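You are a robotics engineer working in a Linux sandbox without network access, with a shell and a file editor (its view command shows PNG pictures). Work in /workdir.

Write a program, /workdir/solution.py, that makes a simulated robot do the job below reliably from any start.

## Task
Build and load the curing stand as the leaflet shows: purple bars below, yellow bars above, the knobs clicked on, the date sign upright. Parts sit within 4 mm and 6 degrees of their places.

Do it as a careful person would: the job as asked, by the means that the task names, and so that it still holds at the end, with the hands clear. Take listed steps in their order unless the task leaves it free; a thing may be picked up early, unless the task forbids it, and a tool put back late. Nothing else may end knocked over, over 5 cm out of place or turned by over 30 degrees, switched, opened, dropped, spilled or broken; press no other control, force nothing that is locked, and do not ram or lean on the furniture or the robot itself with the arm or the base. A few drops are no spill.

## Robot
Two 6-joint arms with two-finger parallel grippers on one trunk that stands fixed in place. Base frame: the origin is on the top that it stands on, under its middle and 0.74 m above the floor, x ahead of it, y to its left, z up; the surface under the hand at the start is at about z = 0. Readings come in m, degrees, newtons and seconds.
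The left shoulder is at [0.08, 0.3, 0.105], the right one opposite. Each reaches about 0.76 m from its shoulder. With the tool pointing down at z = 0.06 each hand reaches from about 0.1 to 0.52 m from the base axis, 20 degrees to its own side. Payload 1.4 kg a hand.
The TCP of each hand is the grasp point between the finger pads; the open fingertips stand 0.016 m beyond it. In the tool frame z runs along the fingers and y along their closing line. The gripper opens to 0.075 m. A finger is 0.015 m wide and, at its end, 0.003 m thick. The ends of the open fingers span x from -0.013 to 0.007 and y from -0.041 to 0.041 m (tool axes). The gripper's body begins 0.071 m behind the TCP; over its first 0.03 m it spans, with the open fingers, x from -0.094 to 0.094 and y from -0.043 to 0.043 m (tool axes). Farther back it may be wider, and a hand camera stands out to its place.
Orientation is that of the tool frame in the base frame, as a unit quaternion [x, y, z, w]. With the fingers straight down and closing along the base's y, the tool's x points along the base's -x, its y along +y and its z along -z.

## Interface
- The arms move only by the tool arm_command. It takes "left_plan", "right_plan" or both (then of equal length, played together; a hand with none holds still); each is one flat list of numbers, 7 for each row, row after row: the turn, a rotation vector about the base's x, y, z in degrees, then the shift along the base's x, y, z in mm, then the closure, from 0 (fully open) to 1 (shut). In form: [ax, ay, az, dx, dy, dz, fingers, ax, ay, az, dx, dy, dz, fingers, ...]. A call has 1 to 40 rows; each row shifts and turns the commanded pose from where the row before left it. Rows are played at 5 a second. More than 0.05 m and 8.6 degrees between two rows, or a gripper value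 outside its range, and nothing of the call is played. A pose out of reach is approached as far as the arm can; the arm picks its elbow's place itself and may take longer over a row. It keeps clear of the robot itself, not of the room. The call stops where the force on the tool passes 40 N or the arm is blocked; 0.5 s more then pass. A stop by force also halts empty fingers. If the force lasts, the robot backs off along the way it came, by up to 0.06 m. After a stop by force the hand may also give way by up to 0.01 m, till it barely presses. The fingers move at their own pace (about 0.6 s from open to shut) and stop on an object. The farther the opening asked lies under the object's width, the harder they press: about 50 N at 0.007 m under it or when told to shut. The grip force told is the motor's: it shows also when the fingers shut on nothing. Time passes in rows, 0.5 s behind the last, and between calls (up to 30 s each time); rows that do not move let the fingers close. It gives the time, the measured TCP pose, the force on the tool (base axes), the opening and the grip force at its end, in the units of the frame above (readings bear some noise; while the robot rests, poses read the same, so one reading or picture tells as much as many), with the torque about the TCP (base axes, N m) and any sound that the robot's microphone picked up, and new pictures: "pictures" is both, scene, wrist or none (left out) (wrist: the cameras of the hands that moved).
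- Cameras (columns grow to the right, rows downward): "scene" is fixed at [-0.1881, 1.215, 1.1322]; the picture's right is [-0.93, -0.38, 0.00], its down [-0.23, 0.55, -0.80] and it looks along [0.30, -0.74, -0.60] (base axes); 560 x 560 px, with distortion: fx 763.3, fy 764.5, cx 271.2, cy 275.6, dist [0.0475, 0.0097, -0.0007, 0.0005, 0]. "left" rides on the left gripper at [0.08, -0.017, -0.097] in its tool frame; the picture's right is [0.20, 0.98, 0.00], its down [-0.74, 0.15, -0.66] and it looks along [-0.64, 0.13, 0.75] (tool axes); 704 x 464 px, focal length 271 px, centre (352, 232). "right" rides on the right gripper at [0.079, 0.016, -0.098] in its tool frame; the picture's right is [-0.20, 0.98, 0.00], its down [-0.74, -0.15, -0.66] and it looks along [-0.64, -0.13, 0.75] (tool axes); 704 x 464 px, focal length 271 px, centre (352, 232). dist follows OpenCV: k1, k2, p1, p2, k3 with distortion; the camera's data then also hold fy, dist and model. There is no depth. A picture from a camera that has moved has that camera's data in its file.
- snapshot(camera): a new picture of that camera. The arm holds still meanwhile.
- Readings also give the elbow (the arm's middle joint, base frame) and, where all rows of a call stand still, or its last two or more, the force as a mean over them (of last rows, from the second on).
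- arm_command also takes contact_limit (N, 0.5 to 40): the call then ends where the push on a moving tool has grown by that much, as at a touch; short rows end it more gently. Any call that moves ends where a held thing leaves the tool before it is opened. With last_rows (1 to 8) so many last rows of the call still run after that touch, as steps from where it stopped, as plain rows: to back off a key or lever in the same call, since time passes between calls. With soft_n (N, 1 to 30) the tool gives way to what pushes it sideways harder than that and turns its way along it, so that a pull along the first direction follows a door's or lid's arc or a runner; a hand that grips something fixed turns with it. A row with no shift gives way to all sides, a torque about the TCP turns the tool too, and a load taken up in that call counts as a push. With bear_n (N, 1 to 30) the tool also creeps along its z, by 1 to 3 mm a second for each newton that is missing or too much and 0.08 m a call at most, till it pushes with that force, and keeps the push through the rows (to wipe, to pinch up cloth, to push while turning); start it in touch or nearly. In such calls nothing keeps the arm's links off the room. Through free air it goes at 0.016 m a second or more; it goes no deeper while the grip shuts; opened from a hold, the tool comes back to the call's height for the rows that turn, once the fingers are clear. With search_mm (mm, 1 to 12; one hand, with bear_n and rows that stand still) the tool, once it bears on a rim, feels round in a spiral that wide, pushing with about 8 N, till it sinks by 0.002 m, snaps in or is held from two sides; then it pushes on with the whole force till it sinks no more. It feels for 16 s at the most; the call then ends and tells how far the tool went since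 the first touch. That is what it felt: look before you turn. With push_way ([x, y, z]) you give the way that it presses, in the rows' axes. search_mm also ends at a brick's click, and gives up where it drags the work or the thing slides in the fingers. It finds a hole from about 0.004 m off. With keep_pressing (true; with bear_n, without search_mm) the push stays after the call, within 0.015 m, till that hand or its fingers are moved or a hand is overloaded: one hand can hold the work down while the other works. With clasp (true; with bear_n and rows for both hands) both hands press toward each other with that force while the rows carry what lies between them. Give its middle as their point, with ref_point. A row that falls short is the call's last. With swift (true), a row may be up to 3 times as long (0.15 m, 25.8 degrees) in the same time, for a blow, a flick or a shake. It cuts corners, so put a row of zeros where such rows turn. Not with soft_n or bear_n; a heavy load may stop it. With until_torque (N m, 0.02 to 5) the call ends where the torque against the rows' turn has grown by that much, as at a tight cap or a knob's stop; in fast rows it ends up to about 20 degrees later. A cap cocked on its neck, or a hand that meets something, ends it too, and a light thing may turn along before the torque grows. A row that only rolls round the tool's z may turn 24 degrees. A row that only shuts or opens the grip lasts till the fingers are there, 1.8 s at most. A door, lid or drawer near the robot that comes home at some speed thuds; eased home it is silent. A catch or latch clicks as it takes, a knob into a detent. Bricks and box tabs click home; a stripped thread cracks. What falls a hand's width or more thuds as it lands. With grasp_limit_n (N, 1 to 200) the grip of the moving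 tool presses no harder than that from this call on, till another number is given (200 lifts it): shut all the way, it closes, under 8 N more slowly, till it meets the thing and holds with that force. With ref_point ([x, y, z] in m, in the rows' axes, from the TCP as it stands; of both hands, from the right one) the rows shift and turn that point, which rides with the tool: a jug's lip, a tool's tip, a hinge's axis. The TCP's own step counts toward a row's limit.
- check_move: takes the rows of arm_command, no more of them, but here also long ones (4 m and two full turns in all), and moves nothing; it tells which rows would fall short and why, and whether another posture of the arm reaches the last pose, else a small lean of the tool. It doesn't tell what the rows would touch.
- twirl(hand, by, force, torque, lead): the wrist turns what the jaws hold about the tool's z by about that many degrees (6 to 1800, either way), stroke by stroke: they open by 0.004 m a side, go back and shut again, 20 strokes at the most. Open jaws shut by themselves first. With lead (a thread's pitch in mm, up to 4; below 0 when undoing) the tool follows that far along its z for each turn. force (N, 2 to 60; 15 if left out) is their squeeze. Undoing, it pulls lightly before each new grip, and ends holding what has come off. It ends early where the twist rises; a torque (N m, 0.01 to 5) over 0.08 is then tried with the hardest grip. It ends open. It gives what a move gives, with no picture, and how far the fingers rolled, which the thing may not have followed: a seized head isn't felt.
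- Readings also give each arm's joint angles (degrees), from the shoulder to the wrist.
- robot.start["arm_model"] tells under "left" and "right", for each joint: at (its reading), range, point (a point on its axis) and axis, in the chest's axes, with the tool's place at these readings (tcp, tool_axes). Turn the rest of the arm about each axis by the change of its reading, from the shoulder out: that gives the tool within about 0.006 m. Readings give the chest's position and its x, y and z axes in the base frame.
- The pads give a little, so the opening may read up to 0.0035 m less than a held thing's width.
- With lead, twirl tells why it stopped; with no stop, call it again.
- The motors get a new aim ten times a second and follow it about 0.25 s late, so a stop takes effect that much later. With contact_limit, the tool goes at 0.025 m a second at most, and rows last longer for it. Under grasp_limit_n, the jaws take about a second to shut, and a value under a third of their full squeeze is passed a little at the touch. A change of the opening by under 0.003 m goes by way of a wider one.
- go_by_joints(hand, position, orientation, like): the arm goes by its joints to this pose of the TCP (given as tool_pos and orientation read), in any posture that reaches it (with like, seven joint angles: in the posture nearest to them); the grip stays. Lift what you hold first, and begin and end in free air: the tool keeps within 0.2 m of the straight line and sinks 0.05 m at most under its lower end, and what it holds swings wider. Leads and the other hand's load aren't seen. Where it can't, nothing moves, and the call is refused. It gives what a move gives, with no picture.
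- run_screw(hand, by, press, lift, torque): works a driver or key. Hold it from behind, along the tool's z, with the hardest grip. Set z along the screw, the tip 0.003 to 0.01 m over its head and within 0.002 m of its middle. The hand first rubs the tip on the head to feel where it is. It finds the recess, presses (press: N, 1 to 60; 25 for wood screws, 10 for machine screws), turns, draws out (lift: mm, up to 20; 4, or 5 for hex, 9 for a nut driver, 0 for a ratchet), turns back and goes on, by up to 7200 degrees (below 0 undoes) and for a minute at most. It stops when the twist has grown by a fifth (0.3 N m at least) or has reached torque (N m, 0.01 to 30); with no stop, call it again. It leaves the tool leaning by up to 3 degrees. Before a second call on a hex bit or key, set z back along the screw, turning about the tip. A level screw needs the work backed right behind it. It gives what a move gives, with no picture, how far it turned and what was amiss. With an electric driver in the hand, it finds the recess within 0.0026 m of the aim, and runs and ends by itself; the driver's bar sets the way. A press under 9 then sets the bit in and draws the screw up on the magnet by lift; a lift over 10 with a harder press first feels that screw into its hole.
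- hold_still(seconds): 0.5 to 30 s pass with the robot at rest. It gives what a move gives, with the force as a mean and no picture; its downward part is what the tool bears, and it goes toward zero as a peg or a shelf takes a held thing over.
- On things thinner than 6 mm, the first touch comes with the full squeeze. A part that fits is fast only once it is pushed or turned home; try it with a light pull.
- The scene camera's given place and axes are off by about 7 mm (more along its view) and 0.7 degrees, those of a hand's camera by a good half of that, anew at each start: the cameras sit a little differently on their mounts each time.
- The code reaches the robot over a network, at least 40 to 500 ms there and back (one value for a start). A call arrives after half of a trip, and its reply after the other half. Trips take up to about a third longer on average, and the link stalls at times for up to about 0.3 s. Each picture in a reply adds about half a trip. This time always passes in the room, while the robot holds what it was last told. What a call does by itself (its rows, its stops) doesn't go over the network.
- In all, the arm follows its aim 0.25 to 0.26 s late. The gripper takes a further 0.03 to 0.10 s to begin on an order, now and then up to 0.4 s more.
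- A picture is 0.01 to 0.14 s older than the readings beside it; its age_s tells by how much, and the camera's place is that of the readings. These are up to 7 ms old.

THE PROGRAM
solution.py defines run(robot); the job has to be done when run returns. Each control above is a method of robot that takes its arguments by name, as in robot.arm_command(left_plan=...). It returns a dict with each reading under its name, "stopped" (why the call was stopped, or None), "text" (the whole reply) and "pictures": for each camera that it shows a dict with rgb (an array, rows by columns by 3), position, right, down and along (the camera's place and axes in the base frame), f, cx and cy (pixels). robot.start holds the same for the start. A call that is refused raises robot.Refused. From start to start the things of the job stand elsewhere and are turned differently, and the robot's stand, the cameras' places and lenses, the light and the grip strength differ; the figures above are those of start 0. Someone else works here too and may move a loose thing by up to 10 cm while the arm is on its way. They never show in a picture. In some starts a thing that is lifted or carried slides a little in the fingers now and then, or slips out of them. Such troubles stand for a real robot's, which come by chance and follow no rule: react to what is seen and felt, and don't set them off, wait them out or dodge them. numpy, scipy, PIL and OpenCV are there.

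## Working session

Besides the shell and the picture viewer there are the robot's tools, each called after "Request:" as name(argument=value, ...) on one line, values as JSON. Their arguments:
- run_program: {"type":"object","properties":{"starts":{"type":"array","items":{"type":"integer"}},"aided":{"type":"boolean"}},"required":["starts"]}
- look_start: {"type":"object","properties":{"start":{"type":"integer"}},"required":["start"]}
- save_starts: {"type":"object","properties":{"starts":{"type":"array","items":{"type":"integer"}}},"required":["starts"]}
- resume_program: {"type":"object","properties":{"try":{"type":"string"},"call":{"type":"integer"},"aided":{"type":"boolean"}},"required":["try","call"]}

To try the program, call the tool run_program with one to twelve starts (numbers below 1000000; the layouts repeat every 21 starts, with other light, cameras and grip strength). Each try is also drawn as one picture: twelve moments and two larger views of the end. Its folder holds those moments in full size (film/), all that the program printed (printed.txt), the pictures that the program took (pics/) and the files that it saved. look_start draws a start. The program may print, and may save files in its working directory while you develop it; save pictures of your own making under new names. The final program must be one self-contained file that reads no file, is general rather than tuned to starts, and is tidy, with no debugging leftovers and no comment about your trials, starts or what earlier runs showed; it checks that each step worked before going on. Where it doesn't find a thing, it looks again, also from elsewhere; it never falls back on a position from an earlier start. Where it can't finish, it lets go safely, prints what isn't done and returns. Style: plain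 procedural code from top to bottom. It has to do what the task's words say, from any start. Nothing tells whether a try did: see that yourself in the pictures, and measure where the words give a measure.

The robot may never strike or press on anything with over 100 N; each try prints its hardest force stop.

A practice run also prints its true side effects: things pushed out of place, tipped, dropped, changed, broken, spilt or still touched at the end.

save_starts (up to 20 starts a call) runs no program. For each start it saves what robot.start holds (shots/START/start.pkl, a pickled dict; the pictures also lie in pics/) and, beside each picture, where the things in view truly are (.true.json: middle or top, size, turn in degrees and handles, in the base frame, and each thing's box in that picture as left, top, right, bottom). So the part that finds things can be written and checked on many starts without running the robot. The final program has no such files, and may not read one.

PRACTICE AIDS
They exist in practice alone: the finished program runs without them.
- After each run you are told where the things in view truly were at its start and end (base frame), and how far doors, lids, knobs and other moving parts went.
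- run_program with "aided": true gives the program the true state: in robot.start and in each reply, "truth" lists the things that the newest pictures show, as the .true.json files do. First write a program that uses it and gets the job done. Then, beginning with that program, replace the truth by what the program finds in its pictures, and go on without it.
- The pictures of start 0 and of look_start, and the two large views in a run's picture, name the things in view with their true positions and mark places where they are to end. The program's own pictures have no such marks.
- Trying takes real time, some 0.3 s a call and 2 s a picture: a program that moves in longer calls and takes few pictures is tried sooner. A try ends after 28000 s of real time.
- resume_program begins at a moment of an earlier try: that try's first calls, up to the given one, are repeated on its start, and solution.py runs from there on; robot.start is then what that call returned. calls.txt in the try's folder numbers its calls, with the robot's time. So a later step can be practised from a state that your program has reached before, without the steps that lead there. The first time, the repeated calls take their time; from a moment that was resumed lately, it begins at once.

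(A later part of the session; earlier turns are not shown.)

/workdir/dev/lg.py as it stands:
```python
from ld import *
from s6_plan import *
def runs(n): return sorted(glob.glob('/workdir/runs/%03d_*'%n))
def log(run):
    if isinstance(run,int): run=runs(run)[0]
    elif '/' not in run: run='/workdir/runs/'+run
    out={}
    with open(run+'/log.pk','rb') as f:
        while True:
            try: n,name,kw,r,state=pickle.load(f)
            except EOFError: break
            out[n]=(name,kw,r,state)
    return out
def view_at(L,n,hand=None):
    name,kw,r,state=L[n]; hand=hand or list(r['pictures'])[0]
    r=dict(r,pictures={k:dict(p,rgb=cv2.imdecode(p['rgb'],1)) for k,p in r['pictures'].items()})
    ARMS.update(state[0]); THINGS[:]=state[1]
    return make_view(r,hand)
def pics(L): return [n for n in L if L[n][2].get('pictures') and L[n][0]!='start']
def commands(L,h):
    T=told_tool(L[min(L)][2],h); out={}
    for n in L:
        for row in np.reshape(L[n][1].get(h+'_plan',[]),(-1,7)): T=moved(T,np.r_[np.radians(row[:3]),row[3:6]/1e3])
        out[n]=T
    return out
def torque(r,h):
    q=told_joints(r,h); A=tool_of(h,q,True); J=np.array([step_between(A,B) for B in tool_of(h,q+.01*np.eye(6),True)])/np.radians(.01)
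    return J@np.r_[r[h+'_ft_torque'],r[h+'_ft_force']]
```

```bash
cd /workdir/runs; for s in 43 44 45 51 53 55 60; do echo "== $s"; grep -E "Trouble|heard|stopped|gone|found|Not done|survey|REFUSED|reach" 015_start$s/printed.txt | cut -c1-220 | head -32; done
```

```text
== 43
[46] survey purple 0.87 purple 0.86 purple 0.90 purple 0.91 base 0.89 deck 0.89 full rack 0.84 yellow 0.96 yellow 0.88 yellow 0.86 yellow 0.92 knob 0.96 knob 0.94 knob 0.92 knob 0.91 holder 0.73
[77]   reach right hand would fall short: row 9, 10, 11 (row 9: the arm would meet the other arm; short by 0.027 m and 3.0 degrees; no clear posture reaches the last pose from here; it does with the tool turned by
[78]   reach right hand would fall short: row 9, 10, 11 (row 9: the arm would meet the other arm; short by 0.046 m and 5.0 degrees; no clear posture reaches the last pose from here; it does with the tool turned by
[129]   reach right hand would fall short: row 5, 6, 7, 8, 9, 10, 11 (row 5: the arm would meet the other arm; short by 0.031 m and 13.0 degrees; no clear posture reaches the last pose from here; it does with the t
[130]   reach right hand would fall short: row 4, 5, 6, 7, 8, 9, 10, 11 (row 4: the arm would meet the other arm; short by 0.074 m and 11.0 degrees; no clear posture reaches the last pose from here; it does with th
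[131]   reach right hand would fall short: row 4, 5, 6, 7, 8, 9, 10, 11 (row 4: the arm would meet the other arm; short by 0.068 m and 10.0 degrees; no clear posture reaches the last pose from here; it does with th
[132]   reach right hand would fall short: row 4, 5, 6, 7, 8, 9, 10, 11 (row 4: the arm would meet the other arm; short by 0.035 m and 5.0 degrees; no clear posture reaches the last pose from here)
[133]   reach right hand would fall short: row 4, 5, 6, 7, 8, 9, 10, 11 (row 4: the arm would meet the other arm; short by 0.081 m and 12.0 degrees; no clear posture reaches the last pose from here; it does with th
[134]   reach right hand would fall short: row 4, 5, 6, 7, 8, 9, 10, 11 (row 4: the arm would meet the other arm; short by 0.089 m and 12.0 degrees; no clear posture reaches the last pose from here; it does with th
[163]   reach right hand would fall short: row 7, 8, 9, 10, 11 (row 7: the arm would meet the other arm; short by 0.004 m and 1.0 degrees; another posture of the arm reaches the last pose)
[165]   reach right hand would fall short: row 4, 5, 6, 7, 8, 9, 10, 11 (row 4: the arm would meet the other arm; short by 0.01 m and 2.0 degrees; no clear posture reaches the last pose from here)
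[167]   reach right hand would fall short: row 5, 6, 7, 8, 9, 10, 11 (row 5: the arm would meet the other arm; short by 0.017 m and 5.0 degrees; no clear posture reaches the last pose from here)
[169]   reach right hand would fall short: row 6, 7, 8, 9, 10, 11 (row 6: the arm would meet the other arm; short by 0.004 m and 1.0 degrees; another posture of the arm reaches the last pose)
[171]   reach right hand would fall short: row 5, 6, 7, 8, 9, 10, 11 (row 5: the arm would meet the other arm; short by 0.033 m and 7.0 degrees; no clear posture reaches the last pose from here)
[173]   reach right hand would fall short: row 9, 10, 11 (row 9: the arm would meet the other arm; short by 0.046 m and 5.0 degrees; another posture of the arm reaches the last pose)
[175]   reach right hand would fall short: row 6, 7, 8, 9, 10, 11 (row 6: the arm would meet the other arm; short by 0.04 m and 12.0 degrees; no clear posture reaches the last pose from here)
Trouble: the post part does not go in
[494]   reach right hand would fall short: row 10, 11 (row 10: the arm would meet the other arm; short by 0.019 m and 2.0 degrees; no clear posture reaches the last pose from here; it does with the tool turned by [
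  [527] heard: pop
  [528] heard: pop
[581]   reach right hand would fall short: row 7, 9, 10, 11 (row 7: the arm would meet the other arm; short by 0.039 m and 7.0 degrees; no clear posture reaches the last pose from here; it does with the tool turned
[583]   reach right hand would fall short: row 6, 7, 8, 9, 10, 11 (row 6: the arm would meet the other arm; short by 0.03 m and 5.0 degrees; no clear posture reaches the last pose from here)
[585]   reach right hand would fall short: row 5, 6, 7, 8, 9, 10, 11 (row 5: the arm would meet the other arm; short by 0.006 m and 1.0 degrees; no clear posture reaches the last pose from here)
[587]   reach right hand would fall short: row 5, 6, 7, 8, 9, 10, 11 (row 5: the arm would meet the other arm; short by 0.025 m and 4.0 degrees; no clear posture reaches the last pose from here)
[588]   reach right hand would fall short: row 9, 10, 11 (row 9: the arm would meet the other arm; short by 0.122 m and 11.0 degrees; no clear posture reaches the last pose from here)
[590]   reach right hand would fall short: row 6, 7, 8, 9, 10, 11 (row 6: the arm would meet the other arm; short by 0.015 m and 3.0 degrees; no clear posture reaches the last pose from here)
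[592]   reach right hand would fall short: row 6, 7, 8, 9, 10, 11 (row 6: the arm would meet the other arm; short by 0.055 m and 10.0 degrees; no clear posture reaches the last pose from here)
[594]   reach right hand would fall short: row 5, 6, 7, 8, 9, 10, 11 (row 5: the arm would meet the other arm; short by 0.025 m and 4.0 degrees; no clear posture reaches the last pose from here)
[595]   reach right hand would fall short: row 9, 10, 11 (row 9: the arm would meet the other arm; short by 0.123 m and 12.0 degrees; no clear posture reaches the last pose from here)
[597]   reach right hand would fall short: row 5, 6, 7, 8, 9, 10, 11 (row 5: the arm would meet the other arm; short by 0.045 m and 7.0 degrees; no clear posture reaches the last pose from here)
[599]   reach right hand would fall short: row 7, 8, 9, 10, 11 (row 7: the arm would meet the other arm; short by 0.02 m and 3.0 degrees; no clear posture reaches the last pose from here; it does with the tool turn
[601]   reach right hand would fall short: row 6, 7, 8, 9, 10, 11 (row 6: the arm would meet the other arm; short by 0.029 m and 5.0 degrees; no clear posture reaches the last pose from here; it does with the tool 
== 44
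[46] survey purple 0.84 purple 0.87 purple 0.93 purple 0.87 base 0.89 deck 0.88 full rack 0.78 yellow 0.90 yellow 0.91 yellow 0.91 yellow 0.78 knob 0.96 knob 0.97 knob 0.96 knob 0.95 holder 0.65
[139]   reach right hand would fall short: row 11 (row 11: the arm would meet the other arm; short by 0.089 m and 6.0 degrees; no clear posture reaches the last pose from here; it does with the tool turned by [13.0
[141]   reach right hand would fall short: row 11 (row 11: the arm would meet the other arm; short by 0.089 m and 6.0 degrees; no clear posture reaches the last pose from here; it does with the tool turned by [15.0
[143]   reach right hand would fall short: row 11 (row 11: the arm would meet the other arm; short by 0.09 m and 6.0 degrees; no clear posture reaches the last pose from here; it does with the tool turned by [9.0, 
[167]   reach right hand would fall short: row 10, 11 (row 10: the arm would meet the other arm; short by 0.07 m and 2.0 degrees; no clear posture reaches the last pose from here; it does with the tool turned by [7
[169]   reach right hand would fall short: row 10, 11 (row 10: the arm would meet the other arm; short by 0.082 m and 5.0 degrees; no clear posture reaches the last pose from here; it does with the tool turned by [
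[171]   reach right hand would fall short: row 10, 11 (row 10: the arm would meet the other arm; short by 0.094 m and 4.0 degrees; no clear posture reaches the last pose from here; it does with the tool turned by [
[173]   reach right hand would fall short: row 10, 11 (row 10: the arm would meet the other arm; short by 0.101 m and 6.0 degrees; no clear posture reaches the last pose from here; it does with the tool turned by [
[175]   reach right hand would fall short: row 10, 11 (row 10: the arm would meet the other arm; short by 0.041 m and 2.0 degrees; no clear posture reaches the last pose from here; it does with the tool turned by [
[177]   reach right hand would fall short: row 10, 11 (row 10: the arm would meet the other arm; short by 0.056 m and 0.0 degrees; no clear posture reaches the last pose from here; it does with the tool turned by [
Not done: []
== 45
[46] survey purple 0.94 purple 0.92 purple 0.93 purple 0.92 base 0.92 deck 0.89 full rack 0.86 yellow 0.98 yellow 0.96 yellow 0.97 yellow 0.94 knob 0.98 knob 0.97 knob 0.97 knob 0.94 holder 0.79
[127]   reach left hand would fall short: row 11 (row 11: the arm would meet the robot's body; short by 0.005 m and 1.0 degrees; no clear posture reaches the last pose from here; it does with the tool turned by [-1
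[242]   reach left hand would fall short: row 5, 6, 7, 8, 9, 10, 11 (row 5: the arm would meet the other arm; short by 0.026 m and 6.0 degrees; no clear posture reaches the last pose from here)
[269]   reach left hand would fall short: row 6, 7, 8, 9, 10, 11 (row 6: the arm would meet the other arm; short by 0.035 m and 13.0 degrees; no clear posture reaches the last pose from here)
[270]   reach left hand would fall short: row 6, 7, 8, 9, 10, 11 (row 6: the arm would meet the other arm; short by 0.026 m and 10.0 degrees; no clear posture reaches the last pose from here)
[299]   reach left hand would fall short: row 5, 6, 7, 8, 9, 10, 11 (row 5: the arm would meet the other arm; short by 0.003 m and 1.0 degrees; no clear posture reaches the last pose from here; it does with the too
[301]   reach left hand would fall short: row 5, 6, 7, 8, 9, 10, 11 (row 5: the arm would meet the other arm; short by 0.006 m and 2.0 degrees; no clear posture reaches the last pose from here; it does with the too
[378]   reach right hand would fall short: row 11 (row 11: the arm would meet the other arm; short by 0.063 m and 0.0 degrees; another posture of the arm reaches the last pose)
[379]   reach right hand would fall short: row 11 (row 11: the arm would meet the other arm; short by 0.031 m and 1.0 degrees; no clear posture reaches the last pose from here; it does with the tool turned by [8.0,
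[380]   reach right hand would fall short: row 11 (row 11: the arm would meet the other arm; short by 0.063 m and 2.0 degrees; no clear posture reaches the last pose from here; it does with the tool turned by [4.0,
[382]   reach right hand would fall short: row 5, 6, 7, 8, 9, 10, 11 (row 5: the arm would meet the other arm; short by 0.014 m and 3.0 degrees; no clear posture reaches the last pose from here; it does with the to
[384]   reach right hand would fall short: row 6, 7, 8, 9, 10, 11 (row 6: the arm would meet the other arm; short by 0.061 m and 17.0 degrees; no clear posture reaches the last pose from here; it does with the tool
Trouble: the left arm was stopped: a pose is out of reach
Not done: []
== 51
[46] survey purple 0.85 purple 0.93 purple 0.86 purple 0.89 base 0.56 deck 0.57 full rack 0.82 yellow 0.91 yellow 0.88 yellow 0.70 yellow 0.31 knob 0.95 knob 0.93 knob 0.93 knob 0.84 holder 0.74
[88]   gone deck [ 345.29 -936.7    -0.  ] 0.45 1588
[88]   found deck [ 446.55 -223.43    0.01] [ 0. -0.  1.] 0.83 5075
[88]   found yellow [ 609.64 -398.83   29.6 ] [0. 0. 1.] 0.92 609
[368]   reach left hand would fall short: row 10, 11 (row 10: the arm would meet the other arm; short by 0.024 m and 0.0 degrees; no clear posture reaches the last pose from here; it does with the tool turned by [-
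[423]   reach right hand would fall short: row 10, 11 (row 10: the arm would meet the other arm; short by 0.11 m and 1.0 degrees; another posture of the arm reaches the last pose)
[424]   reach right hand would fall short: row 10, 11 (row 10: the arm would meet the other arm; short by 0.1 m and 2.0 degrees; no clear posture reaches the last pose from here; it does with the tool turned by [-4
[425]   reach right hand would fall short: row 10, 11 (row 10: the arm would meet the other arm; short by 0.099 m and 2.0 degrees; another posture of the arm reaches the last pose)
[426]   reach right hand would fall short: row 10, 11 (row 10: the arm would meet the other arm; short by 0.083 m and 2.0 degrees; no clear posture reaches the last pose from here; it does with the tool turned by [
[427]   reach right hand would fall short: row 10, 11 (row 10: the arm would meet the other arm; short by 0.119 m and 4.0 degrees; no clear posture reaches the last pose from here; it does with the tool turned by [
[428]   reach right hand would fall short: row 10, 11 (row 10: the arm would meet the other arm; short by 0.121 m and 5.0 degrees; another posture of the arm reaches the last pose)
[429]   reach right hand would fall short: row 10, 11 (row 10: the arm would meet the other arm; short by 0.134 m and 10.0 degrees; another posture of the arm reaches the last pose)
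[430]   reach right hand would fall short: row 10, 11 (row 10: the arm would meet the other arm; short by 0.097 m and 6.0 degrees; no clear posture reaches the last pose from here; it does with the tool turned by [
[431]   reach right hand would fall short: row 10, 11 (row 10: the arm would meet the other arm; short by 0.108 m and 6.0 degrees; no clear posture reaches the last pose from here; it does with the tool turned by [
[432]   reach right hand would fall short: row 10, 11 (row 10: the arm would meet the other arm; short by 0.088 m and 4.0 degrees; another posture of the arm reaches the last pose)
[433]   reach right hand would fall short: row 11 (row 11: the arm would meet the other arm; short by 0.109 m and 6.0 degrees; no clear posture reaches the last pose from here; it does with the tool turned by [-6.0
[434]   reach right hand would fall short: row 10, 11 (row 10: the arm would meet the other arm; short by 0.125 m and 8.0 degrees; another posture of the arm reaches the last pose)
[435]   reach right hand would fall short: row 10, 11 (row 10: the arm would meet the other arm; short by 0.084 m and 7.0 degrees; no clear posture reaches the last pose from here; it does with the tool turned by [
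[436]   reach right hand would fall short: row 10, 11 (row 10: the arm would meet the other arm; short by 0.145 m and 12.0 degrees; another posture of the arm reaches the last pose)
[437]   reach right hand would fall short: row 9, 10, 11 (row 9: the arm would meet the other arm; short by 0.012 m and 1.0 degrees; another posture of the arm reaches the last pose)
[463]   reach right hand would fall short: row 10, 11 (row 10: the arm would meet the other arm; short by 0.1 m and 5.0 degrees; no clear posture reaches the last pose from here; it does with the tool turned by [-9
[464]   reach right hand would fall short: row 10, 11 (row 10: the arm would meet the other arm; short by 0.093 m and 1.0 degrees; no clear posture reaches the last pose from here; it does with the tool turned by [
[465]   reach right hand would fall short: row 9, 10, 11 (row 9: the arm would meet the other arm; short by 0.009 m and 0.0 degrees; no clear posture reaches the last pose from here; it does with the tool turned by
[466]   reach right hand would fall short: row 9, 10, 11 (row 9: the arm would meet the other arm; short by 0.009 m and 0.0 degrees; no clear posture reaches the last pose from here; it does with the tool turned by
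< truncated lines 86-97 >
...and): the held thing left the tool; the commanded pose is now the measured one
[103]   gone purple [267.47 575.25 116.49] 0.23 614
[103]   gone holder [284.84 708.45  -0.  ] 0.31 568
[103]   found purple [290.57 626.98  12.2 ] [0.87 0.49 0.  ] 0.61 720
[103]   found holder [ 270.13 -685.86   -0.  ] [-0. -0.  1.] 0.45 1081
Trouble: no loose purple part is in sight
[221]   gone sign [286.43 710.85   8.09] 0.49 349
[221]   found purple [287.61 623.74  12.2 ] [0.88 0.47 0.  ] 0.53 400
[221]   found holder [287.57 712.2    0.  ] [-0.  0.  1.] 0.44 835
[221]   found sign [231.55 371.95   0.  ] [-0. -0.  1.] 0.53 68
Trouble: no loose purple part is in sight
[262]   found purple [287.7 628.8  12.2] [ 0.87  0.5  -0.  ] 0.60 548
[262]   found holder [ 272.16 -684.47    0.  ] [-0. -0.  1.] 0.38 714
[262]   found sign [234.57 359.85   0.  ] [-0. -0.  1.] 0.75 11
Trouble: no loose purple part is in sight
[304]   gone sign [234.57 359.85   0.  ] 0.00 0
[304]   found purple [291.27 625.72  12.2 ] [0.87 0.49 0.  ] 0.63 473
[304]   found holder [288.74 711.43   0.  ] [-0.  0.  1.] 0.53 610
[304]   found sign [303.42 576.23  -0.  ] [ 0. -0.  1.] 0.51 276
[379]   reach left hand would fall short: row 11 (row 11: the arm would meet the robot's body; short by 0.04 m and 5.0 degrees; no clear posture reaches the last pose from here)
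[403]   reach right hand would fall short: row 10, 11 (row 10: the arm would meet the other arm; short by 0.062 m and 6.0 degrees; no clear posture reaches the last pose from here)
  [461] stopped: stopped in row 1 (left hand): the held thing left the tool; the commanded pose is now the measured one
Trouble: the left arm was stopped: stopped in row 1 (left hand): the held thing left the tool; the commanded pose is now the measured one
[509]   gone purple [229.78 101.48  59.79] 0.19 887
[509]   found purple [230.73 100.58  12.2 ] [ 0.99 -0.15  0.  ] 0.93 921
[509]   found holder [286.92 720.77  -0.  ] [ 0. -0.  1.] 0.71 857
[533]   reach right hand would fall short: row 9, 10, 11 (row 9: the arm would meet the other arm; short by 0.004 m and 1.0 degrees; no clear posture reaches the last pose from here)
[780]   reach left hand would fall short: row 11 (row 11: the arm would meet the robot's body; short by 0.019 m and 2.0 degrees; no clear posture reaches the last pose from here)
[782]   reach left hand would fall short: row 11 (row 11: the arm would meet the robot's body; short by 0.037 m and 5.0 degrees; no clear posture reaches the last pose from here)
[1005]   reach right hand would fall short: row 9, 10, 11 (row 9: the arm would meet the other arm; short by 0.038 m and 3.0 degrees; no clear posture reaches the last pose from here; it does with the tool turned by
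== 55
[46] survey purple 0.94 purple 0.92 purple 0.89 purple 0.88 base 0.90 deck 0.90 full rack 0.84 yellow 0.96 yellow 0.94 yellow 0.96 yellow 0.95 knob 0.97 knob 0.96 knob 0.95 knob 0.94 holder 0.74
[71]   reach left hand would fall short: row 11 (row 11: the arm would meet the other arm; short by 0.013 m and 2.0 degrees; no clear posture reaches the last pose from here; it does with the tool turned by [-15.0
[73]   reach left hand would fall short: row 11 (row 11: the arm would meet the other arm; short by 0.086 m and 9.0 degrees; no clear posture reaches the last pose from here; it does with the tool turned by [-11.0
  [109] stopped: stopped in row 17 (left hand): the held thing left the tool; the commanded pose is now the measured one
Trouble: the left arm was stopped: stopped in row 17 (left hand): the held thing left the tool; the commanded pose is now the measured one
[156]   gone purple [439.29 150.12 185.32] 0.01 712
[156]   found purple [444.27 210.85  12.2 ] [ 1.    0.01 -0.  ] 0.74 571
[448]   reach right hand would fall short: row 11 (row 11: the arm would meet the robot's body; short by 0.009 m and 1.0 degrees; no clear posture reaches the last pose from here; it does with the tool turned by [7
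Trouble: the right arm was stopped: a pose is out of reach
[500]   gone knob [100.13 165.12   0.19] 0.00 182
[500]   found knob [ 56.73 137.03   0.  ] [0. 0. 1.] 0.99 182
[648]   reach left hand would fall short: row 7, 8, 9, 10, 11 (row 7: the arm would meet the other arm; short by 0.02 m and 7.0 degrees; no clear posture reaches the last pose from here; it does with the tool turne
[650]   reach left hand would fall short: row 7, 8, 9, 10, 11 (row 7: the arm would meet the other arm; short by 0.036 m and 13.0 degrees; no clear posture reaches the last pose from here)
[652]   reach left hand would fall short: row 7, 8, 9, 10, 11 (row 7: the arm would meet the other arm; short by 0.028 m and 10.0 degrees; no clear posture reaches the last pose from here; it does with the tool tur
[654]   reach left hand would fall short: row 7, 8, 9, 10, 11 (row 7: the arm would meet the other arm; short by 0.005 m and 2.0 degrees; no clear posture reaches the last pose from here; it does with the tool turn
[656]   reach left hand would fall short: row 7, 8, 9, 10, 11 (row 7: the arm would meet the other arm; short by 0.016 m and 6.0 degrees; no clear posture reaches the last pose from here; it does with the tool turn
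[658]   reach left hand would fall short: row 7, 8, 9, 10, 11 (row 7: the arm would meet the other arm; short by 0.024 m and 9.0 degrees; no clear posture reaches the last pose from here)
[660]   reach left hand would fall short: row 11 (row 11: the arm would meet the other arm; short by 0.036 m and 6.0 degrees; no clear posture reaches the last pose from here; it does with the tool turned by [-3.0,
[662]   reach left hand would fall short: row 7, 8, 9, 10, 11 (row 7: the arm would meet the other arm; short by 0.032 m and 12.0 degrees; no clear posture reaches the last pose from here)
[664]   reach left hand would fall short: row 5, 6, 7, 8, 9, 10, 11 (row 5: the arm would meet the other arm; short by 0.039 m and 12.0 degrees; no clear posture reaches the last pose from here; it does with the to
[666]   reach left hand would fall short: row 5, 6, 7, 8, 9, 10, 11 (row 5: the arm would meet the other arm; short by 0.038 m and 12.0 degrees; no clear posture reaches the last pose from here; it does with the to
[668]   reach left hand would fall short: row 5, 6, 7, 8, 9, 10, 11 (row 5: the arm would meet the other arm; short by 0.049 m and 14.0 degrees; another posture of the arm reaches the last pose)
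[670]   reach left hand would fall short: row 5, 6, 7, 8, 9, 10, 11 (row 5: the arm would meet the other arm; short by 0.034 m and 9.0 degrees; no clear posture reaches the last pose from here; it does with the too
[672]   reach left hand would fall short: row 5, 6, 7, 8, 9, 10, 11 (row 5: the arm would meet the other arm; short by 0.045 m and 13.0 degrees; another posture of the arm reaches the last pose)
[674]   reach left hand would fall short: row 5, 6, 7, 8, 9, 10, 11 (row 5: the arm would meet the other arm; short by 0.036 m and 11.0 degrees; no clear posture reaches the last pose from here; it does with the to
[676]   reach left hand would fall short: row 5, 6, 7, 8, 9, 10, 11 (row 5: the arm would meet the other arm; short by 0.042 m and 13.0 degrees; another posture of the arm reaches the last pose)
[678]   reach left hand would fall short: row 5, 6, 7, 8, 9, 10, 11 (row 5: the arm would meet the other arm; short by 0.006 m and 2.0 degrees; no clear posture reaches the last pose from here; it does with the too
[680]   reach left hand would fall short: row 5, 6, 7, 8, 9, 10, 11 (row 5: the arm would meet the other arm; short by 0.02 m and 6.0 degrees; no clear posture reaches the last pose from here; it does with the tool
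[682]   reach left hand would fall short: row 5, 6, 7, 8, 9, 10, 11 (row 5: the arm would meet the other arm; short by 0.025 m and 7.0 degrees; no clear posture reaches the last pose from here; it does with the too
[684]   reach left hand would fall short: row 5, 6, 7, 8, 9, 10, 11 (row 5: the arm would meet the other arm; short by 0.008 m and 3.0 degrees; no clear posture reaches the last pose from here; it does with the too
[686]   reach left hand would fall short: row 5, 6, 7, 8, 9, 10, 11 (row 5: the arm would meet the other arm; short by 0.018 m and 6.0 degrees; no clear posture reaches the last pose from here; it does with the too
[688]   reach left hand would fall short: row 5, 6, 7, 8, 9, 10, 11 (row 5: the arm would meet the other arm; short by 0.044 m and 13.0 degrees; another posture of the arm reaches the last pose)
== 60
[46] survey purple 0.90 purple 0.81 purple 0.85 purple 0.81 base 0.87 deck 0.87 full rack 0.80 yellow 0.94 yellow 0.94 yellow 0.94 yellow 0.89 knob 0.94 knob 0.96 knob 0.98 knob 0.95 holder 0.69
[178]   reach right hand would fall short: row 10, 11 (row 10: the arm would meet the other arm; short by 0.035 m and 3.0 degrees; no clear posture reaches the last pose from here; it does with the tool turned by [
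[265]   reach left hand would fall short: row 4, 5, 6, 7, 8, 9, 10, 11 (row 4: the arm would meet the other arm; short by 0.015 m and 3.0 degrees; no clear posture reaches the last pose from here)
[266]   reach left hand would fall short: row 4, 5, 6, 7, 8, 9, 10, 11 (row 4: the arm would meet the other arm; short by 0.012 m and 2.0 degrees; no clear posture reaches the last pose from here)
[267]   reach left hand would fall short: row 5, 6, 7, 8, 9, 10, 11 (row 5: the arm would meet the other arm; short by 0.034 m and 9.0 degrees; no clear posture reaches the last pose from here)
[268]   reach left hand would fall short: row 5, 6, 7, 8, 9, 10, 11 (row 5: the arm would meet the other arm; short by 0.054 m and 13.0 degrees; no clear posture reaches the last pose from here)
[269]   reach left hand would fall short: row 4, 5, 6, 7, 8, 9, 10, 11 (row 4: the arm would meet the other arm; short by 0.024 m and 4.0 degrees; no clear posture reaches the last pose from here)
[270]   reach left hand would fall short: row 4, 5, 6, 7, 8, 9, 10, 11 (row 4: the arm would meet the other arm; short by 0.016 m and 3.0 degrees; no clear posture reaches the last pose from here)
[271]   reach left hand would fall short: row 5, 6, 7, 8, 9, 10, 11 (row 5: the arm would meet the other arm; short by 0.031 m and 8.0 degrees; no clear posture reaches the last pose from here)
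[272]   reach left hand would fall short: row 5, 6, 7, 8, 9, 10, 11 (row 5: the arm would meet the other arm; short by 0.016 m and 5.0 degrees; no clear posture reaches the last pose from here)
[273]   reach left hand would fall short: row 5, 6, 7, 8, 9, 10, 11 (row 5: the arm would meet the other arm; short by 0.037 m and 10.0 degrees; no clear posture reaches the last pose from here)
[302]   reach left hand would fall short: row 5, 6, 7, 8, 9, 10, 11 (row 5: the arm would meet the other arm; short by 0.046 m and 16.0 degrees; no clear posture reaches the last pose from here)
[303]   reach left hand would fall short: row 5, 6, 7, 8, 9, 10, 11 (row 5: the arm would meet the other arm; short by 0.037 m and 13.0 degrees; no clear posture reaches the last pose from here)
[304]   reach left hand would fall short: row 5, 6, 7, 8, 9, 10, 11 (row 5: the arm would meet the other arm; short by 0.017 m and 7.0 degrees; no clear posture reaches the last pose from here)
[333]   reach left hand would fall short: row 5, 6, 7, 8, 9, 10, 11 (row 5: the arm would meet the other arm; short by 0.033 m and 9.0 degrees; no clear posture reaches the last pose from here)
[335]   reach left hand would fall short: row 5, 6, 7, 8, 9, 10, 11 (row 5: the arm would meet the other arm; short by 0.032 m and 10.0 degrees; no clear posture reaches the last pose from here)
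[388]   reach right hand would fall short: row 7, 8, 9, 10, 11 (row 7: the arm would meet the other arm; short by 0.038 m and 9.0 degrees; no clear posture reaches the last pose from here; it does with the tool tur
[523]   reach right hand would fall short: row 11 (row 11: the arm would meet the other arm; short by 0.011 m and 3.0 degrees; no clear posture reaches the last pose from here; it does with the tool turned by [7.0,
[564]   reach left hand would fall short: row 6, 7, 8, 9, 10, 11 (row 6: the arm would meet the other arm; short by 0.045 m and 13.0 degrees; no clear posture reaches the last pose from here)
[566]   reach left hand would fall short: row 6, 7, 8, 9, 10, 11 (row 6: the arm would meet the other arm; short by 0.034 m and 10.0 degrees; no clear posture reaches the last pose from here; it does with the tool 
[568]   reach left hand would fall short: row 6, 7, 8, 9, 10, 11 (row 6: the arm would meet the other arm; short by 0.027 m and 8.0 degrees; no clear posture reaches the last pose from here; it does with the tool t
[570]   reach left hand would fall short: row 6, 7, 8, 9, 10, 11 (row 6: the arm would meet the other arm; short by 0.047 m and 13.0 degrees; no clear posture reaches the last pose from here; it does with the tool 
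[572]   reach left hand would fall short: row 6, 7, 8, 9, 10, 11 (row 6: the arm would meet the other arm; short by 0.034 m and 10.0 degrees; no clear posture reaches the last pose from here; it does with the tool 
[574]   reach left hand would fall short: row 6, 7, 8, 9, 10, 11 (row 6: the arm would meet the other arm; short by 0.027 m and 8.0 degrees; no clear posture reaches the last pose from here; it does with the tool t
[576]   reach left hand would fall short: row 6, 7, 8, 9, 10, 11 (row 6: the arm would meet the other arm; short by 0.007 m and 2.0 degrees; no clear posture reaches the last pose from here; it does with the tool t
[578]   reach left hand would fall short: row 6, 7, 8, 9, 10, 11 (row 6: the arm would meet the other arm; short by 0.007 m and 2.0 degrees; no clear posture reaches the last pose from here; it does with the tool t
[580]   reach left hand would fall short: row 6, 7, 8, 9, 10, 11 (row 6: the arm would meet the other arm; short by 0.051 m and 15.0 degrees; no clear posture reaches the last pose from here; it does with the tool 
[582]   reach left hand would fall short: row 6, 7, 8, 9, 10, 11 (row 6: the arm would meet the other arm; short by 0.067 m and 18.0 degrees; no clear posture reaches the last pose from here)
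[584]   reach left hand would fall short: row 6, 7, 8, 9, 10, 11 (row 6: the arm would meet the other arm; short by 0.065 m and 17.0 degrees; no clear posture reaches the last pose from here; it does with the tool 
[586]   reach left hand would fall short: row 6, 7, 8, 9, 10, 11 (row 6: the arm would meet the other arm; short by 0.027 m and 8.0 degrees; no clear posture reaches the last pose from here; it does with the tool t
[588]   reach left hand would fall short: row 6, 7, 8, 9, 10, 11 (row 6: the arm would meet the other arm; short by 0.046 m and 14.0 degrees; no clear posture reaches the last pose from here; it does with the tool 
[590]   reach left hand would fall short: row 6, 7, 8, 9, 10, 11 (row 6: the arm would meet the other arm; short by 0.03 m and 9.0 degrees; another posture of the arm reaches the last pose)
```

```bash
cd /workdir/runs; for s in 43 45 51 55 60; do echo "== $s"; grep -E "Trouble|heard|stopped|gone|found|Not done|REFUSED|body" 015_start$s/printed.txt | cut -c1-150 | head -30; done; cd ../dev; cat > v1.py <<'E'
from lg import *
for run,ns in (('015_start53',[56,461]),('015_start55',[109])):
    L=log(run)
    for n in ns:
        for k in range(n-(4 if n!=461 else 10),n+2):
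            name,kw,r,st=L[k]; print(run,k,name,len(kw.get('left_plan',[]))//7,'t %.1f'%r['t'],np.array(r['left_tool_pos']),r['left_gripper_width'],r.get('heard'),r['stopped'])
        print(L[n][2]['text'][:600]); print()
E
python v1.py
```

```text
== 43
Trouble: the post part does not go in
  [527] heard: pop
  [528] heard: pop
[632]   reach left hand would fall short: row 10, 11 (row 10: the arm would meet the robot's body; short by 0.052 m and 4.0 degrees; no clear posture 
[633]   reach left hand would fall short: row 10, 11 (row 10: the arm would meet the robot's body; short by 0.042 m and 2.0 degrees; no clear posture 
[634]   reach left hand would fall short: row 11 (row 11: the arm would meet the robot's body; short by 0.011 m and 0.0 degrees; no clear posture reac
Trouble: the left arm was stopped: a pose is out of reach
[742]   reach left hand would fall short: row 11 (row 11: the arm would meet the robot's body; short by 0.015 m and 1.0 degrees; no clear posture reac
Trouble: the left arm was stopped: a pose is out of reach
Trouble: the left arm was stopped: a pose is out of reach
Trouble: the left arm was stopped: a pose is out of reach
Trouble: the left arm was stopped: a pose is out of reach
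Trouble: the left arm was stopped: a pose is out of reach
Trouble: the left arm was stopped: a pose is out of reach
Not done: ['yellow', 'sign']
== 45
[127]   reach left hand would fall short: row 11 (row 11: the arm would meet the robot's body; short by 0.005 m and 1.0 degrees; no clear posture reac
Trouble: the left arm was stopped: a pose is out of reach
Not done: []
== 51
[88]   gone deck [ 345.29 -936.7    -0.  ] 0.45 1588
[88]   found deck [ 446.55 -223.43    0.01] [ 0. -0.  1.] 0.83 5075
[88]   found yellow [ 609.64 -398.83   29.6 ] [0. 0. 1.] 0.92 609
  [555] heard: thud
  [555] stopped: stopped in row 30 (right hand): the held thing left the tool; the commanded pose is now the measured one
Trouble: the right arm was stopped: stopped in row 30 (right hand): the held thing left the tool; the commanded pose is now the measured one
[597]   gone yellow [ 340.4  -321.11  247.76] 0.06 182
[597]   found yellow [ 320.09 -492.2    12.2 ] [ 0.15 -0.99  0.  ] 0.88 378
  [665] heard: pop
  [665] stopped: stopped in row 25 (right hand): the arm was blocked (forearm on something outside); the commanded pose is now the measured one
Trouble: the right arm was stopped: stopped in row 25 (right hand): the arm was blocked (forearm on something outside); the commanded pose is now the 
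Trouble: the right arm finds no way
Trouble: the right arm finds no way
Trouble: a pose is out of reach
Trouble: a pose is out of reach
  [851] stopped: stopped in row 4 (right hand): the arm was blocked (upper arm on something outside); the commanded pose is now the measured one
Trouble: the right arm was stopped: stopped in row 4 (right hand): the arm was blocked (upper arm on something outside); the commanded pose is now the
Trouble: a pose is out of reach
Trouble: a pose is out of reach
Not done: ['sign']
== 55
  [109] stopped: stopped in row 17 (left hand): the held thing left the tool; the commanded pose is now the measured one
Trouble: the left arm was stopped: stopped in row 17 (left hand): the held thing left the tool; the commanded pose is now the measured one
[156]   gone purple [439.29 150.12 185.32] 0.01 712
[156]   found purple [444.27 210.85  12.2 ] [ 1.    0.01 -0.  ] 0.74 571
[448]   reach right hand would fall short: row 11 (row 11: the arm would meet the robot's body; short by 0.009 m and 1.0 degrees; no clear posture rea
Trouble: the right arm was stopped: a pose is out of reach
[500]   gone knob [100.13 165.12   0.19] 0.00 182
[500]   found knob [ 56.73 137.03   0.  ] [0. 0. 1.] 0.99 182
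Not done: ['sign']
== 60
Not done: []
015_start53 52 arm_command 17 t 232.5 [0.25 0.58 0.05] 0.0749 None None
015_start53 53 arm_command 3 t 234.3 [0.25 0.58 0.05] 0.0244 None None
015_start53 54 arm_command 16 t 238.5 [0.24 0.58 0.06] 0.0244 None None
015_start53 55 arm_command 6 t 240.5 [0.24 0.58 0.08] 0.0244 None None
015_start53 56 arm_command 40 t 243.8 [0.27 0.56 0.13] 0.0 None stopped in row 13 (left hand): the held thing left the tool; the commanded pose is now the measured one
015_start53 57 arm_command 2 t 245.0 [0.27 0.56 0.13] 0.0 None None
t: 243.8
left_tool_pos: [0.2667, 0.5644, 0.1326]
left_orientation: [0.833, -0.55, -0.005, -0.058]
left_ft_force: [-0.8, -1.4, -0.9]
left_ft_torque: [-0.02, -0.01, -0.01]
left_gripper_width: 0.0
left_grip_force: 42.2
left_joint angles: [-58.0, 12.9, 0.0, 88.1, 72.3, 90.4, 55.1]
left_elbow: [0.1021, 0.3669, 0.3621]
right_tool_pos: [0.2249, -0.467, 0.2775]
right_orientation: [0.362, 0.877, -0.125, 0.289]
right_ft_force: [-0.2, 0.6, -0.2]
right_ft_torque: [0.0, 0.0, -0.02]
right_gripper_width: 0.0746
right_grip_force: 0.0
right_joint angles: [-45.0, -22.0, 0.0, 90.2, 75.1, 90.4, -0.3]
right_elbow:

015_start53 451 arm_command 2 t 1650.9 [0.15 0.51 0.07] 0.0746 None None
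015_start53 452 arm_command 1 t 1652.0 [0.15 0.51 0.07] 0.0746 None None
015_start53 453 arm_command 7 t 1654.5 [0.15 0.51 0.03] 0.0746 None None
015_start53 454 arm_command 17 t 1658.7 [0.14 0.51 0.02] 0.0746 None None
015_start53 455 arm_command 17 t 1662.9 [0.15 0.51 0.02] 0.0746 None None
015_start53 456 arm_command 3 t 1664.6 [0.15 0.51 0.02] 0.0594 None None
015_start53 457 arm_command 16 t 1668.6 [0.15 0.51 0.04] 0.0594 None None
015_start53 458 arm_command 6 t 1670.6 [0.15 0.51 0.06] 0.0594 None None
015_start53 459 arm_command 40 t 1679.4 [0.33 0.21 0.16] 0.0594 None None
015_start53 460 arm_command 24 t 1685.2 [0.23 0.11 0.07] 0.0459 None None
015_start53 461 arm_command 1 t 1686.2 [0.23 0.11 0.07] 0.0 None stopped in row 1 (left hand): the held thing left the tool; the commanded pose is now the measured one
015_start53 462 arm_command 2 t 1687.6 [0.23 0.11 0.07] 0.0 None None
t: 1686.2
left_tool_pos: [0.2288, 0.1094, 0.0686]
left_orientation: [0.764, 0.645, -0.011, -0.016]
left_ft_force: [0.0, 0.1, 0.5]
left_mean force: [-0.85, 1.02, -0.1]
left_ft_torque: [0.04, 0.0, 0.04]
left_gripper_width: 0.0
left_grip_force: 42.1
left_joint angles: [54.6, 5.7, 0.0, 111.6, 64.4, 88.6, -45.2]
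left_elbow: [0.0869, 0.2622, 0.3679]
right_tool_pos: [0.2258, -0.4652, 0.2781]
right_orientation: [0.361, 0.877, -0.127, 0.292]
right_ft_force: [-0.3, 0.0, 0.8]
right_mean force: [0.06, 0.31, 0.26]
right_ft_torque: [0.02, 0.01, 0.01]
right_gripper_width: 0.0
right_grip_force: 41.4
right_joi

015_start55 105 arm_command 17 t 366.3 [0.47 0.13 0.04] 0.0745 None None
015_start55 106 arm_command 3 t 367.9 [0.47 0.13 0.04] 0.0246 None None
015_start55 107 arm_command 17 t 371.9 [0.46 0.13 0.05] 0.0246 None None
015_start55 108 arm_command 6 t 373.8 [0.46 0.13 0.08] 0.0246 None None
015_start55 109 arm_command 40 t 377.7 [0.43 0.15 0.2 ] 0.0 None stopped in row 17 (left hand): the held thing left the tool; the commanded pose is now the measured one
015_start55 110 arm_command 2 t 378.7 [0.43 0.15 0.2 ] 0.0 None None
t: 377.7
left_tool_pos: [0.4346, 0.1529, 0.1973]
left_orientation: [0.698, 0.679, -0.031, 0.225]
left_ft_force: [-0.4, 0.8, -0.7]
left_ft_torque: [-0.05, 0.03, -0.02]
left_gripper_width: 0.0
left_grip_force: 39.3
left_joint angles: [21.5, 13.2, 0.0, 74.8, 69.2, 76.3, -67.3]
left_elbow: [0.1349, 0.2709, 0.362]
right_tool_pos: [0.2279, -0.467, 0.278]
right_orientation: [0.363, 0.876, -0.122, 0.292]
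right_ft_force: [-0.3, 0.4, 0.5]
right_ft_torque: [0.0, 0.0, -0.02]
right_gripper_width: 0.0394
right_grip_force: 0.0
right_joint angles: [-44.6, -21.8, 0.0, 90.1, 74.8, 90.4, 0.2]
right_elbow: [0.005
```

```bash
cd /workdir/runs; python - <<'E'
import re
for s in (43,44,45,51,53,55,60):
    cur=None; out=[]
    for line in open(f'015_start{s}/printed.txt'):
        m=re.match(r'\[(\d+)\] (\w+) (left|right) grip',line)
        if m: cur=m.group(2)
        if '  shut' in line: out.append([cur[0:2],line.split()[0]])
        m=re.search(r'load [\d.]+ \d+ \[([^\]]*)\] \[([^\]]*)\]',line)
        if m and out:
            v=[float(x) for x in m.group(1).split()]; a=[float(x) for x in m.group(2).split()]
            out[-1].append('%.0f/%.0f/%.0f'%(v[0],v[2],a[1]))
        if 'left the tool' in line and 'Trouble' in line: out[-1].append('SLIP')
    print(s,' | '.join(' '.join(o[:1]+o[2:5]) for o in out))
E
```

```text
43 pu -0/-1/-1 -0/-0/-1 | pu 1/2/-1 2/4/1 | pu 0/-1/0 0/-2/0 | pu 1/-0/0 1/-0/0 | po -0/0/0 -1/0/0 | po 0/1/1 -1/2/-1 1/1/0 | po 3/1/2 3/1/3 | po -0/1/1 -0/1/1 | po 0/1/2 -0/1/1 | de 1/1/-0 1/1/-0 | kn -1/1/1 0/1/1 | kn -1/-0/-2 -1/-0/-2 | kn -1/-0/1 -1/0/1 | kn -1/-0/1 -1/-0/1 | ye -0/-0/-2 -0/0/-1 | ye 0/-1/-1 0/-1/-1
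44 pu -1/-1/0 -0/-1/-0 | pu -0/-1/-1 -1/-1/0 | pu -1/-1/0 -1/-1/1 | pu 0/-1/0 -0/-1/0 | po -0/-1/-0 -0/0/1 | po -0/1/-0 0/0/1 | po 0/-1/-0 0/1/-0 | po 0/0/0 0/0/0 | de 1/0/-0 1/0/-0 | kn -1/-1/1 -1/-1/0 | kn -1/-0/-1 -1/-0/0 | kn -2/-1/1 -2/-0/1 | kn -1/-1/1 -1/-1/0 | ye -1/0/-0 -1/-0/0 | ye -2/0/-0 -2/0/-0 | ye -0/0/0 -0/-0/-0 | ye -2/2/-0 -2/2/-1 | si -1/0/-1 -0/0/-0
45 pu -1/0/1 -1/1/0 | pu 0/0/0 0/0/0 | pu -1/-1/0 -1/-0/0 | pu -0/-1/-1 -0/-1/-0 | po 1/-0/1 0/-0/1 0/-0/1 | po 1/-0/0 1/-0/1 | po 0/-0/0 0/-1/0 | po 1/-1/0 1/-1/1 | de -1/0/-0 -1/0/-0 | kn -1/0/0 -1/0/-1 | kn -1/1/2 -1/1/2 | kn -0/0/0 -1/-1/-1 | kn -0/1/1 -0/1/0 | ye 0/-0/-0 0/-0/-0 | ye -1/2/-2 -1/2/-2 | ye -2/1/-0 -2/1/-0 | ye -3/4/-0 -3/4/-1 | ye -0/0/-0 -0/0/-0 | si -0/1/-0 -0/1/-0
51 pu 1/3/-2 1/3/-1 | pu 0/-1/-0 -0/-1/-0 -0/-1/-0 | pu -1/-1/0 -1/-1/0 | pu -0/0/0 0/0/0 | po -1/2/-1 -1/2/-1 | po 0/1/-0 -1/1/-1 | po 1/1/2 -1/2/-0 | po -1/1/-2 -0/2/1 | de 5/2/-0 4/3/-0 | kn -3/3/1 -4/4/-0 | kn -1/-0/-2 -1/-0/-2 | kn -0/2/4 -0/2/4 | kn -0/0/-1 0/-0/-0 | kn 0/1/-2 0/1/-1 | ye -0/-1/0 -0/-1/0 | ye SLIP | ye -0/1/2 -0/1/1 | ye 3/-7/1 2/-5/2 | ye -1/-0/-1 -1/0/-2 -1/0/-2 | ye 0/2/2 0/1/4 | ye 1/0/0 1/0/-0 | si
53 pu SLIP | pu -0/-1/-0 -1/-1/1 | pu -0/-1/-0 -0/-2/1 | pu -0/-0/1 -0/-0/-0 | pu 2/-0/-0 2/-0/0 | pu 1/2/-1 0/2/-1 | pu -1/-0/0 -1/0/0 | pu -0/0/-1 -0/0/-1 | pu 1/5/-1 1/5/-1 | pu -1/0/0 -1/-0/0 | pu SLIP | pu -1/0/0 -0/0/0 | pu 0/0/-0 1/-0/-0 | pu 0/0/0 0/0/1 | pu -1/1/-0 -1/1/-1 | pu 1/5/-0 1/5/-1 | pu -1/1/-0 -1/1/-0 | pu 1/0/1 1/1/0 | pu -1/0/-0 -1/0/-0 | pu 0/-0/0 1/-0/-0 | pu -0/0/-0 -0/0/-0 | pu 1/0/-0 1/0/-0 | pu -1/0/-0 -1/0/-0 | pu 0/0/-0 1/0/-0 | pu -1/1/-0 -1/1/-0 | pu 2/4/12 2/3/-3 -2/11/-5 | pu -1/0/0 -1/0/0 | pu 0/-0/-0 0/-0/-0 | pu -1/-0/-0 -1/-0/0 | pu 0/3/-2 0/3/-2 | pu -0/3/-1 -0/4/-2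 | pu -0/-0/-1 -0/-0/-1 | pu -0/0/-0 -0/0/-0 | pu -0/0/0 -0/-0/0 | pu -0/0/-0 -0/0/-0 | pu -0/0/-0 -3/3/-0 | pu -0/-0/-0 0/-0/-1 | pu SLIP
55 pu 0/2/-0 0/2/-1 | pu -0/-0/0 -0/0/0 | pu SLIP | pu -1/-1/0 -1/-1/-0 | pu -4/-3/-0 -2/-1/4 | pu 1/1/1 0/-1/-1 | po 0/-0/1 0/1/1 | po -1/1/1 -0/1/1 -0/1/1 | po -0/0/0 0/0/1 | po -3/1/1 -2/0/1 | de -1/0/-0 -1/-0/-0 | kn -1/-1/-0 -1/-1/-0 | kn -0/1/0 -2/4/2 | kn -0/0/1 0/-1/-1 | kn -1/-0/-0 -1/-0/-1 | ye -0/-0/0 -0/-0/0 | ye -1/2/1 -1/1/1 | ye -1/-1/-0 -1/-1/0 | ye -0/-0/-0 -0/-0/-0
60 pu 0/-0/0 0/-0/0 | pu -1/-1/-0 -0/-1/-0 | pu 3/2/1 3/0/-0 | pu -0/-2/-0 -0/-2/-0 | pu 3/7/-3 2/11/-3 | po 0/-0/0 1/-0/1 | po 1/0/1 1/1/-0 | po -0/-0/-1 0/-1/0 -0/-1/-0 | po 1/-1/-2 -1/-1/-0 | de -1/-0/0 -1/-0/0 | kn -1/0/1 -1/-1/0 | kn -1/-1/2 -1/-1/-0 | kn -1/1/1 -1/1/0 | kn -1/0/1 -2/2/-0 | ye -1/1/0 -1/0/-0 | ye 3/4/-0 3/4/-0 | ye -1/-0/0 -1/-0/0 | ye -4/2/-3 -1/2/-0 -2/2/-2 | si -2/-1/1 -2/-1/1
```

```bash
cd /workdir/runs; grep -v -E "others|miss|other arm" 015_start51/printed.txt | awk -F'[][]' '{n=$2+0} (n>=640 && n<=720) || (n>=780) || n==0' | cut -c1-190 | tail -75
```

```text
Trouble: the right arm was stopped: stopped in row 30 (right hand): the held thing left the tool; the commanded pose is now the measured one
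[643]   settle 3 [0.33 0.79 0.24] [ 0.07 -0.04  0.15] droop [ 0.5  -0.58 -0.42 -0.94  0.73  0.34] q [ 21. -38. 129.  34. 106.  15.]
[644]   load 0.91 96 [ 2.44 -0.09 -4.73] [-0.52  2.06 -0.49] doubt [0.18 0.05 0.25] TRUE bar [ 327. -236.  161.] yaw -178.0 tilt 1
[644]   stand deck 0.75 219 [ 0.75 -0.54 -0.08] [-0.02 -0.02 -0.09] doubt [0.1  0.05 0.05]
[645]   settle 0 [0.01 0.51 0.56] [-0.1  -0.04 -0.07] droop [ 0.5  -0.58 -0.42 -0.94  0.73  0.34] q [ 22. -39. 131.  33. 107.  15.]
[646]   ease 0.0 2.0 [ 0.4  -0.32  2.21] [ 0.28 -0.53 -0.08] F [-0.2  0.2 -1.2] 
[647]   ease 3 1.0 [-0.7   0.12  0.16] [0.08 0.29 0.07] F [-0.8  0.2  2.1] 
[651]   stand deck 0.85 74 [-0.59 -0.8  -0.24] [-0.04  0.01  0.05] doubt [0.15 0.09 0.08]
[651]   check 0.46 99 [-2.31 -0.05  1.5 ] [-0.58  0.7  -0.43] doubt [0.24 0.03 0.1 ] TRUE bar [ 327. -237.  150.] yaw -178.0 tilt 0
[651] yellow right grip 33 place None 29.8 [ 0.32 -0.49]
[655]   target open 75 0.88 134 [-1.57  0.69  1.99] [ 0.44 -1.06  1.14] doubt [0.1  0.05 0.14]
[658]   settle 1 [ 0.82 -0.27  0.74] [-0.2  -0.14 -0.08] droop [ 0.12 -0.31  0.3  -0.11 -0.02  0.16] q [-44.   3. 126.  29.  66. -48.]
[659]   shut 0.0596 [-0.84  0.47 -0.86]
[660]   ease 0.0 0.0 [-3.65  2.25 -4.31] [ 0.73  1.06 -0.33] F [-0.1 -0.8 -1. ] 
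[664]   load 0.82 106 [-0.59  0.12 -0.32] [ 0.47 -0.99 -0.18] doubt [0.08 0.08 0.13] TRUE bar [ 184. -480.  105.] yaw -180.0 tilt 67
  [665] heard: pop
  [665] stopped: stopped in row 25 (right hand): the arm was blocked (forearm on something outside); the commanded pose is now the measured one
Trouble: the right arm was stopped: stopped in row 25 (right hand): the arm was blocked (forearm on something outside); the commanded pose is now the measured one
[669]   load 0.94 106 [-1.04  0.01  0.04] [ 0.62 -1.69  0.04] doubt [0.08 0.05 0.12] TRUE bar [ 320. -486.   59.] yaw -167.0 tilt 89
[674]   settle 3 [ 1.24 -0.42  0.5 ] [ 0.34 -0.09 -1.01] droop [ 0.21 -0.35  0.14 -2.86 -1.21  3.  ] q [-43.   4. 124.  32.  68. -49.]
[675]   load 0.88 106 [-1.01 -0.    0.08] [ 0.52 -1.63  0.07] doubt [0.08 0.05 0.1 ] TRUE bar [ 326. -488.   18.] yaw -169.0 tilt 90
[676]   settle 0 [ 0.06 -0.06  0.71] [ 0.46 -0.05 -0.97] droop [ 0.21 -0.35  0.14 -2.86 -1.21  3.  ] q [-43.   4. 124.  32.  68. -49.]
[677]   ease 0.0 0.0 [ 1.33 -1.51  2.31] [-0.52 -0.57  0.92] F [-0.6  0.1  0.6] 
[678]   ease 3 0.0 [ 0.94 -0.62  0.65] [-0.45 -0.46  1.07] F [0.6 0.4 1.6] 
Trouble: the right arm finds no way
[794]   stand 0.84 0.84 [-0.25 -0.05 -0.02]
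[794] yellow right grip 22 place 0 13.5 [ 0.19 -0.45]
[799]   target open 75 0.89 134 [-1.41 -0.14  0.2 ] [ 0.04  0.02 -0.58] doubt [0.12 0.05 0.25]
[802]   settle 1 [-0.16 -0.6   0.43] [ 0.18 -0.08 -0.24] droop [ 0.18 -0.24 -0.    0.09 -0.02  0.17] q [-93. -11. 141.  56.  63.  73.]
[803]   shut 0.0244 [ 0.45  0.4  -0.33]
[804]   ease 0.0 0.0 [-2.32  1.07 -3.79] [0.53 0.98 0.02] F [-0.2  0.1 -1.8] 
[808]   load 0.92 96 [ 0.97 -0.23  0.3 ] [0.06 0.43 0.36] doubt [0.29 0.04 0.21] TRUE bar [ 319. -138.  186.] yaw -177.0 tilt 177
[808]   stand deck 0.89 123 [ 0.47 -1.92  0.85] [-0.   -0.01 -0.22] doubt [0.18 0.04 0.11]
[813]   settle 3 [0.06 0.18 0.27] [ 0.1 -0.1  0. ] droop [ 0.11 -0.32 -0.53 -0.85  0.53  0.06] q [ 51. -29. 129.  29. 131.  32.]
[814]   load 0.88 95 [ 0.6  -0.2   0.35] [ 0.03 -0.12  0.08] doubt [0.28 0.04 0.21] TRUE bar [ 324. -140.  160.] yaw -178.0 tilt 179
[814]   stand deck 0.55 185 [0.13 0.55 0.09] [-0.1  -0.01  0.11] doubt [0.16 0.05 0.09]
[815]   ease 0.0 2.0 [1.28 0.71 2.52] [ 0.31 -0.17  0.07] F [ 0.  -0.4 -1. ] 
[816]   ease 3 1.0 [0.69 0.37 0.58] [ 0.11 -0.08 -0.05] F [-0.3  1.2  1.7] 
[820]   stand deck 0.69 57 [-0.42 -0.55 -0.47] [-0.04  0.04  0.06] doubt [0.23 0.08 0.12]
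[820]   check 0.45 90 [-0.4   0.77 -0.07] [ 0.66  1.25 -0.66] doubt [0.29 0.05 0.14] TRUE bar [ 324. -139.  150.] yaw -178.0 tilt 180
[820] sign left grip 37 place 0 11.3 [0.47 0.01]
[822] sign left grip 47 place 0 10.6 [0.47 0.01]
[824] sign left grip 46 place 0 10.3 [0.47 0.01]
[826] sign left grip 68 place 0 10.3 [0.47 0.01]
[828] sign left grip 57 place 0 10.1 [0.47 0.01]
[830] sign left grip 88 place 0 9.6 [0.47 0.01]
[832] sign left grip 78 place 0 9.6 [0.47 0.01]
[834] sign left grip 69 place 0 9.3 [0.47 0.01]
[836] sign right grip 68 place 0 9.3 [0.47 0.01]
[840]   target open 64 0.76 49 [ 1.44  2.5  -0.12] [-0.01 -0.02 -0.61] doubt [0.16 0.91 0.36]
[845]   settle 3 [-0.21 -0.45 -1.5 ] [-0.1   0.03  0.01] droop [-0.05 -0.69  0.88 -0.29 -0.22 -0.17] q [ 29.  50.  51.  63.  51. -68.]
[846]   shut 0.003 [-0.18  0.94  1.72]
[847]   ease 0.0 0.0 [-1.54  0.47  2.48] [-0.33  0.17  0.01] F [-1.  -1.1 -0.1] 
Trouble: the right arm finds no way
Trouble: a pose is out of reach
Trouble: a pose is out of reach
  [851] stopped: stopped in row 4 (right hand): the arm was blocked (upper arm on something outside); the commanded pose is now the measured one
Trouble: the right arm was stopped: stopped in row 4 (right hand): the arm was blocked (upper arm on something outside); the commanded pose is now the measured one
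Trouble: a pose is out of reach
Trouble: a pose is out of reach
Not done: ['sign']
                                                                                                                                                                                              
```

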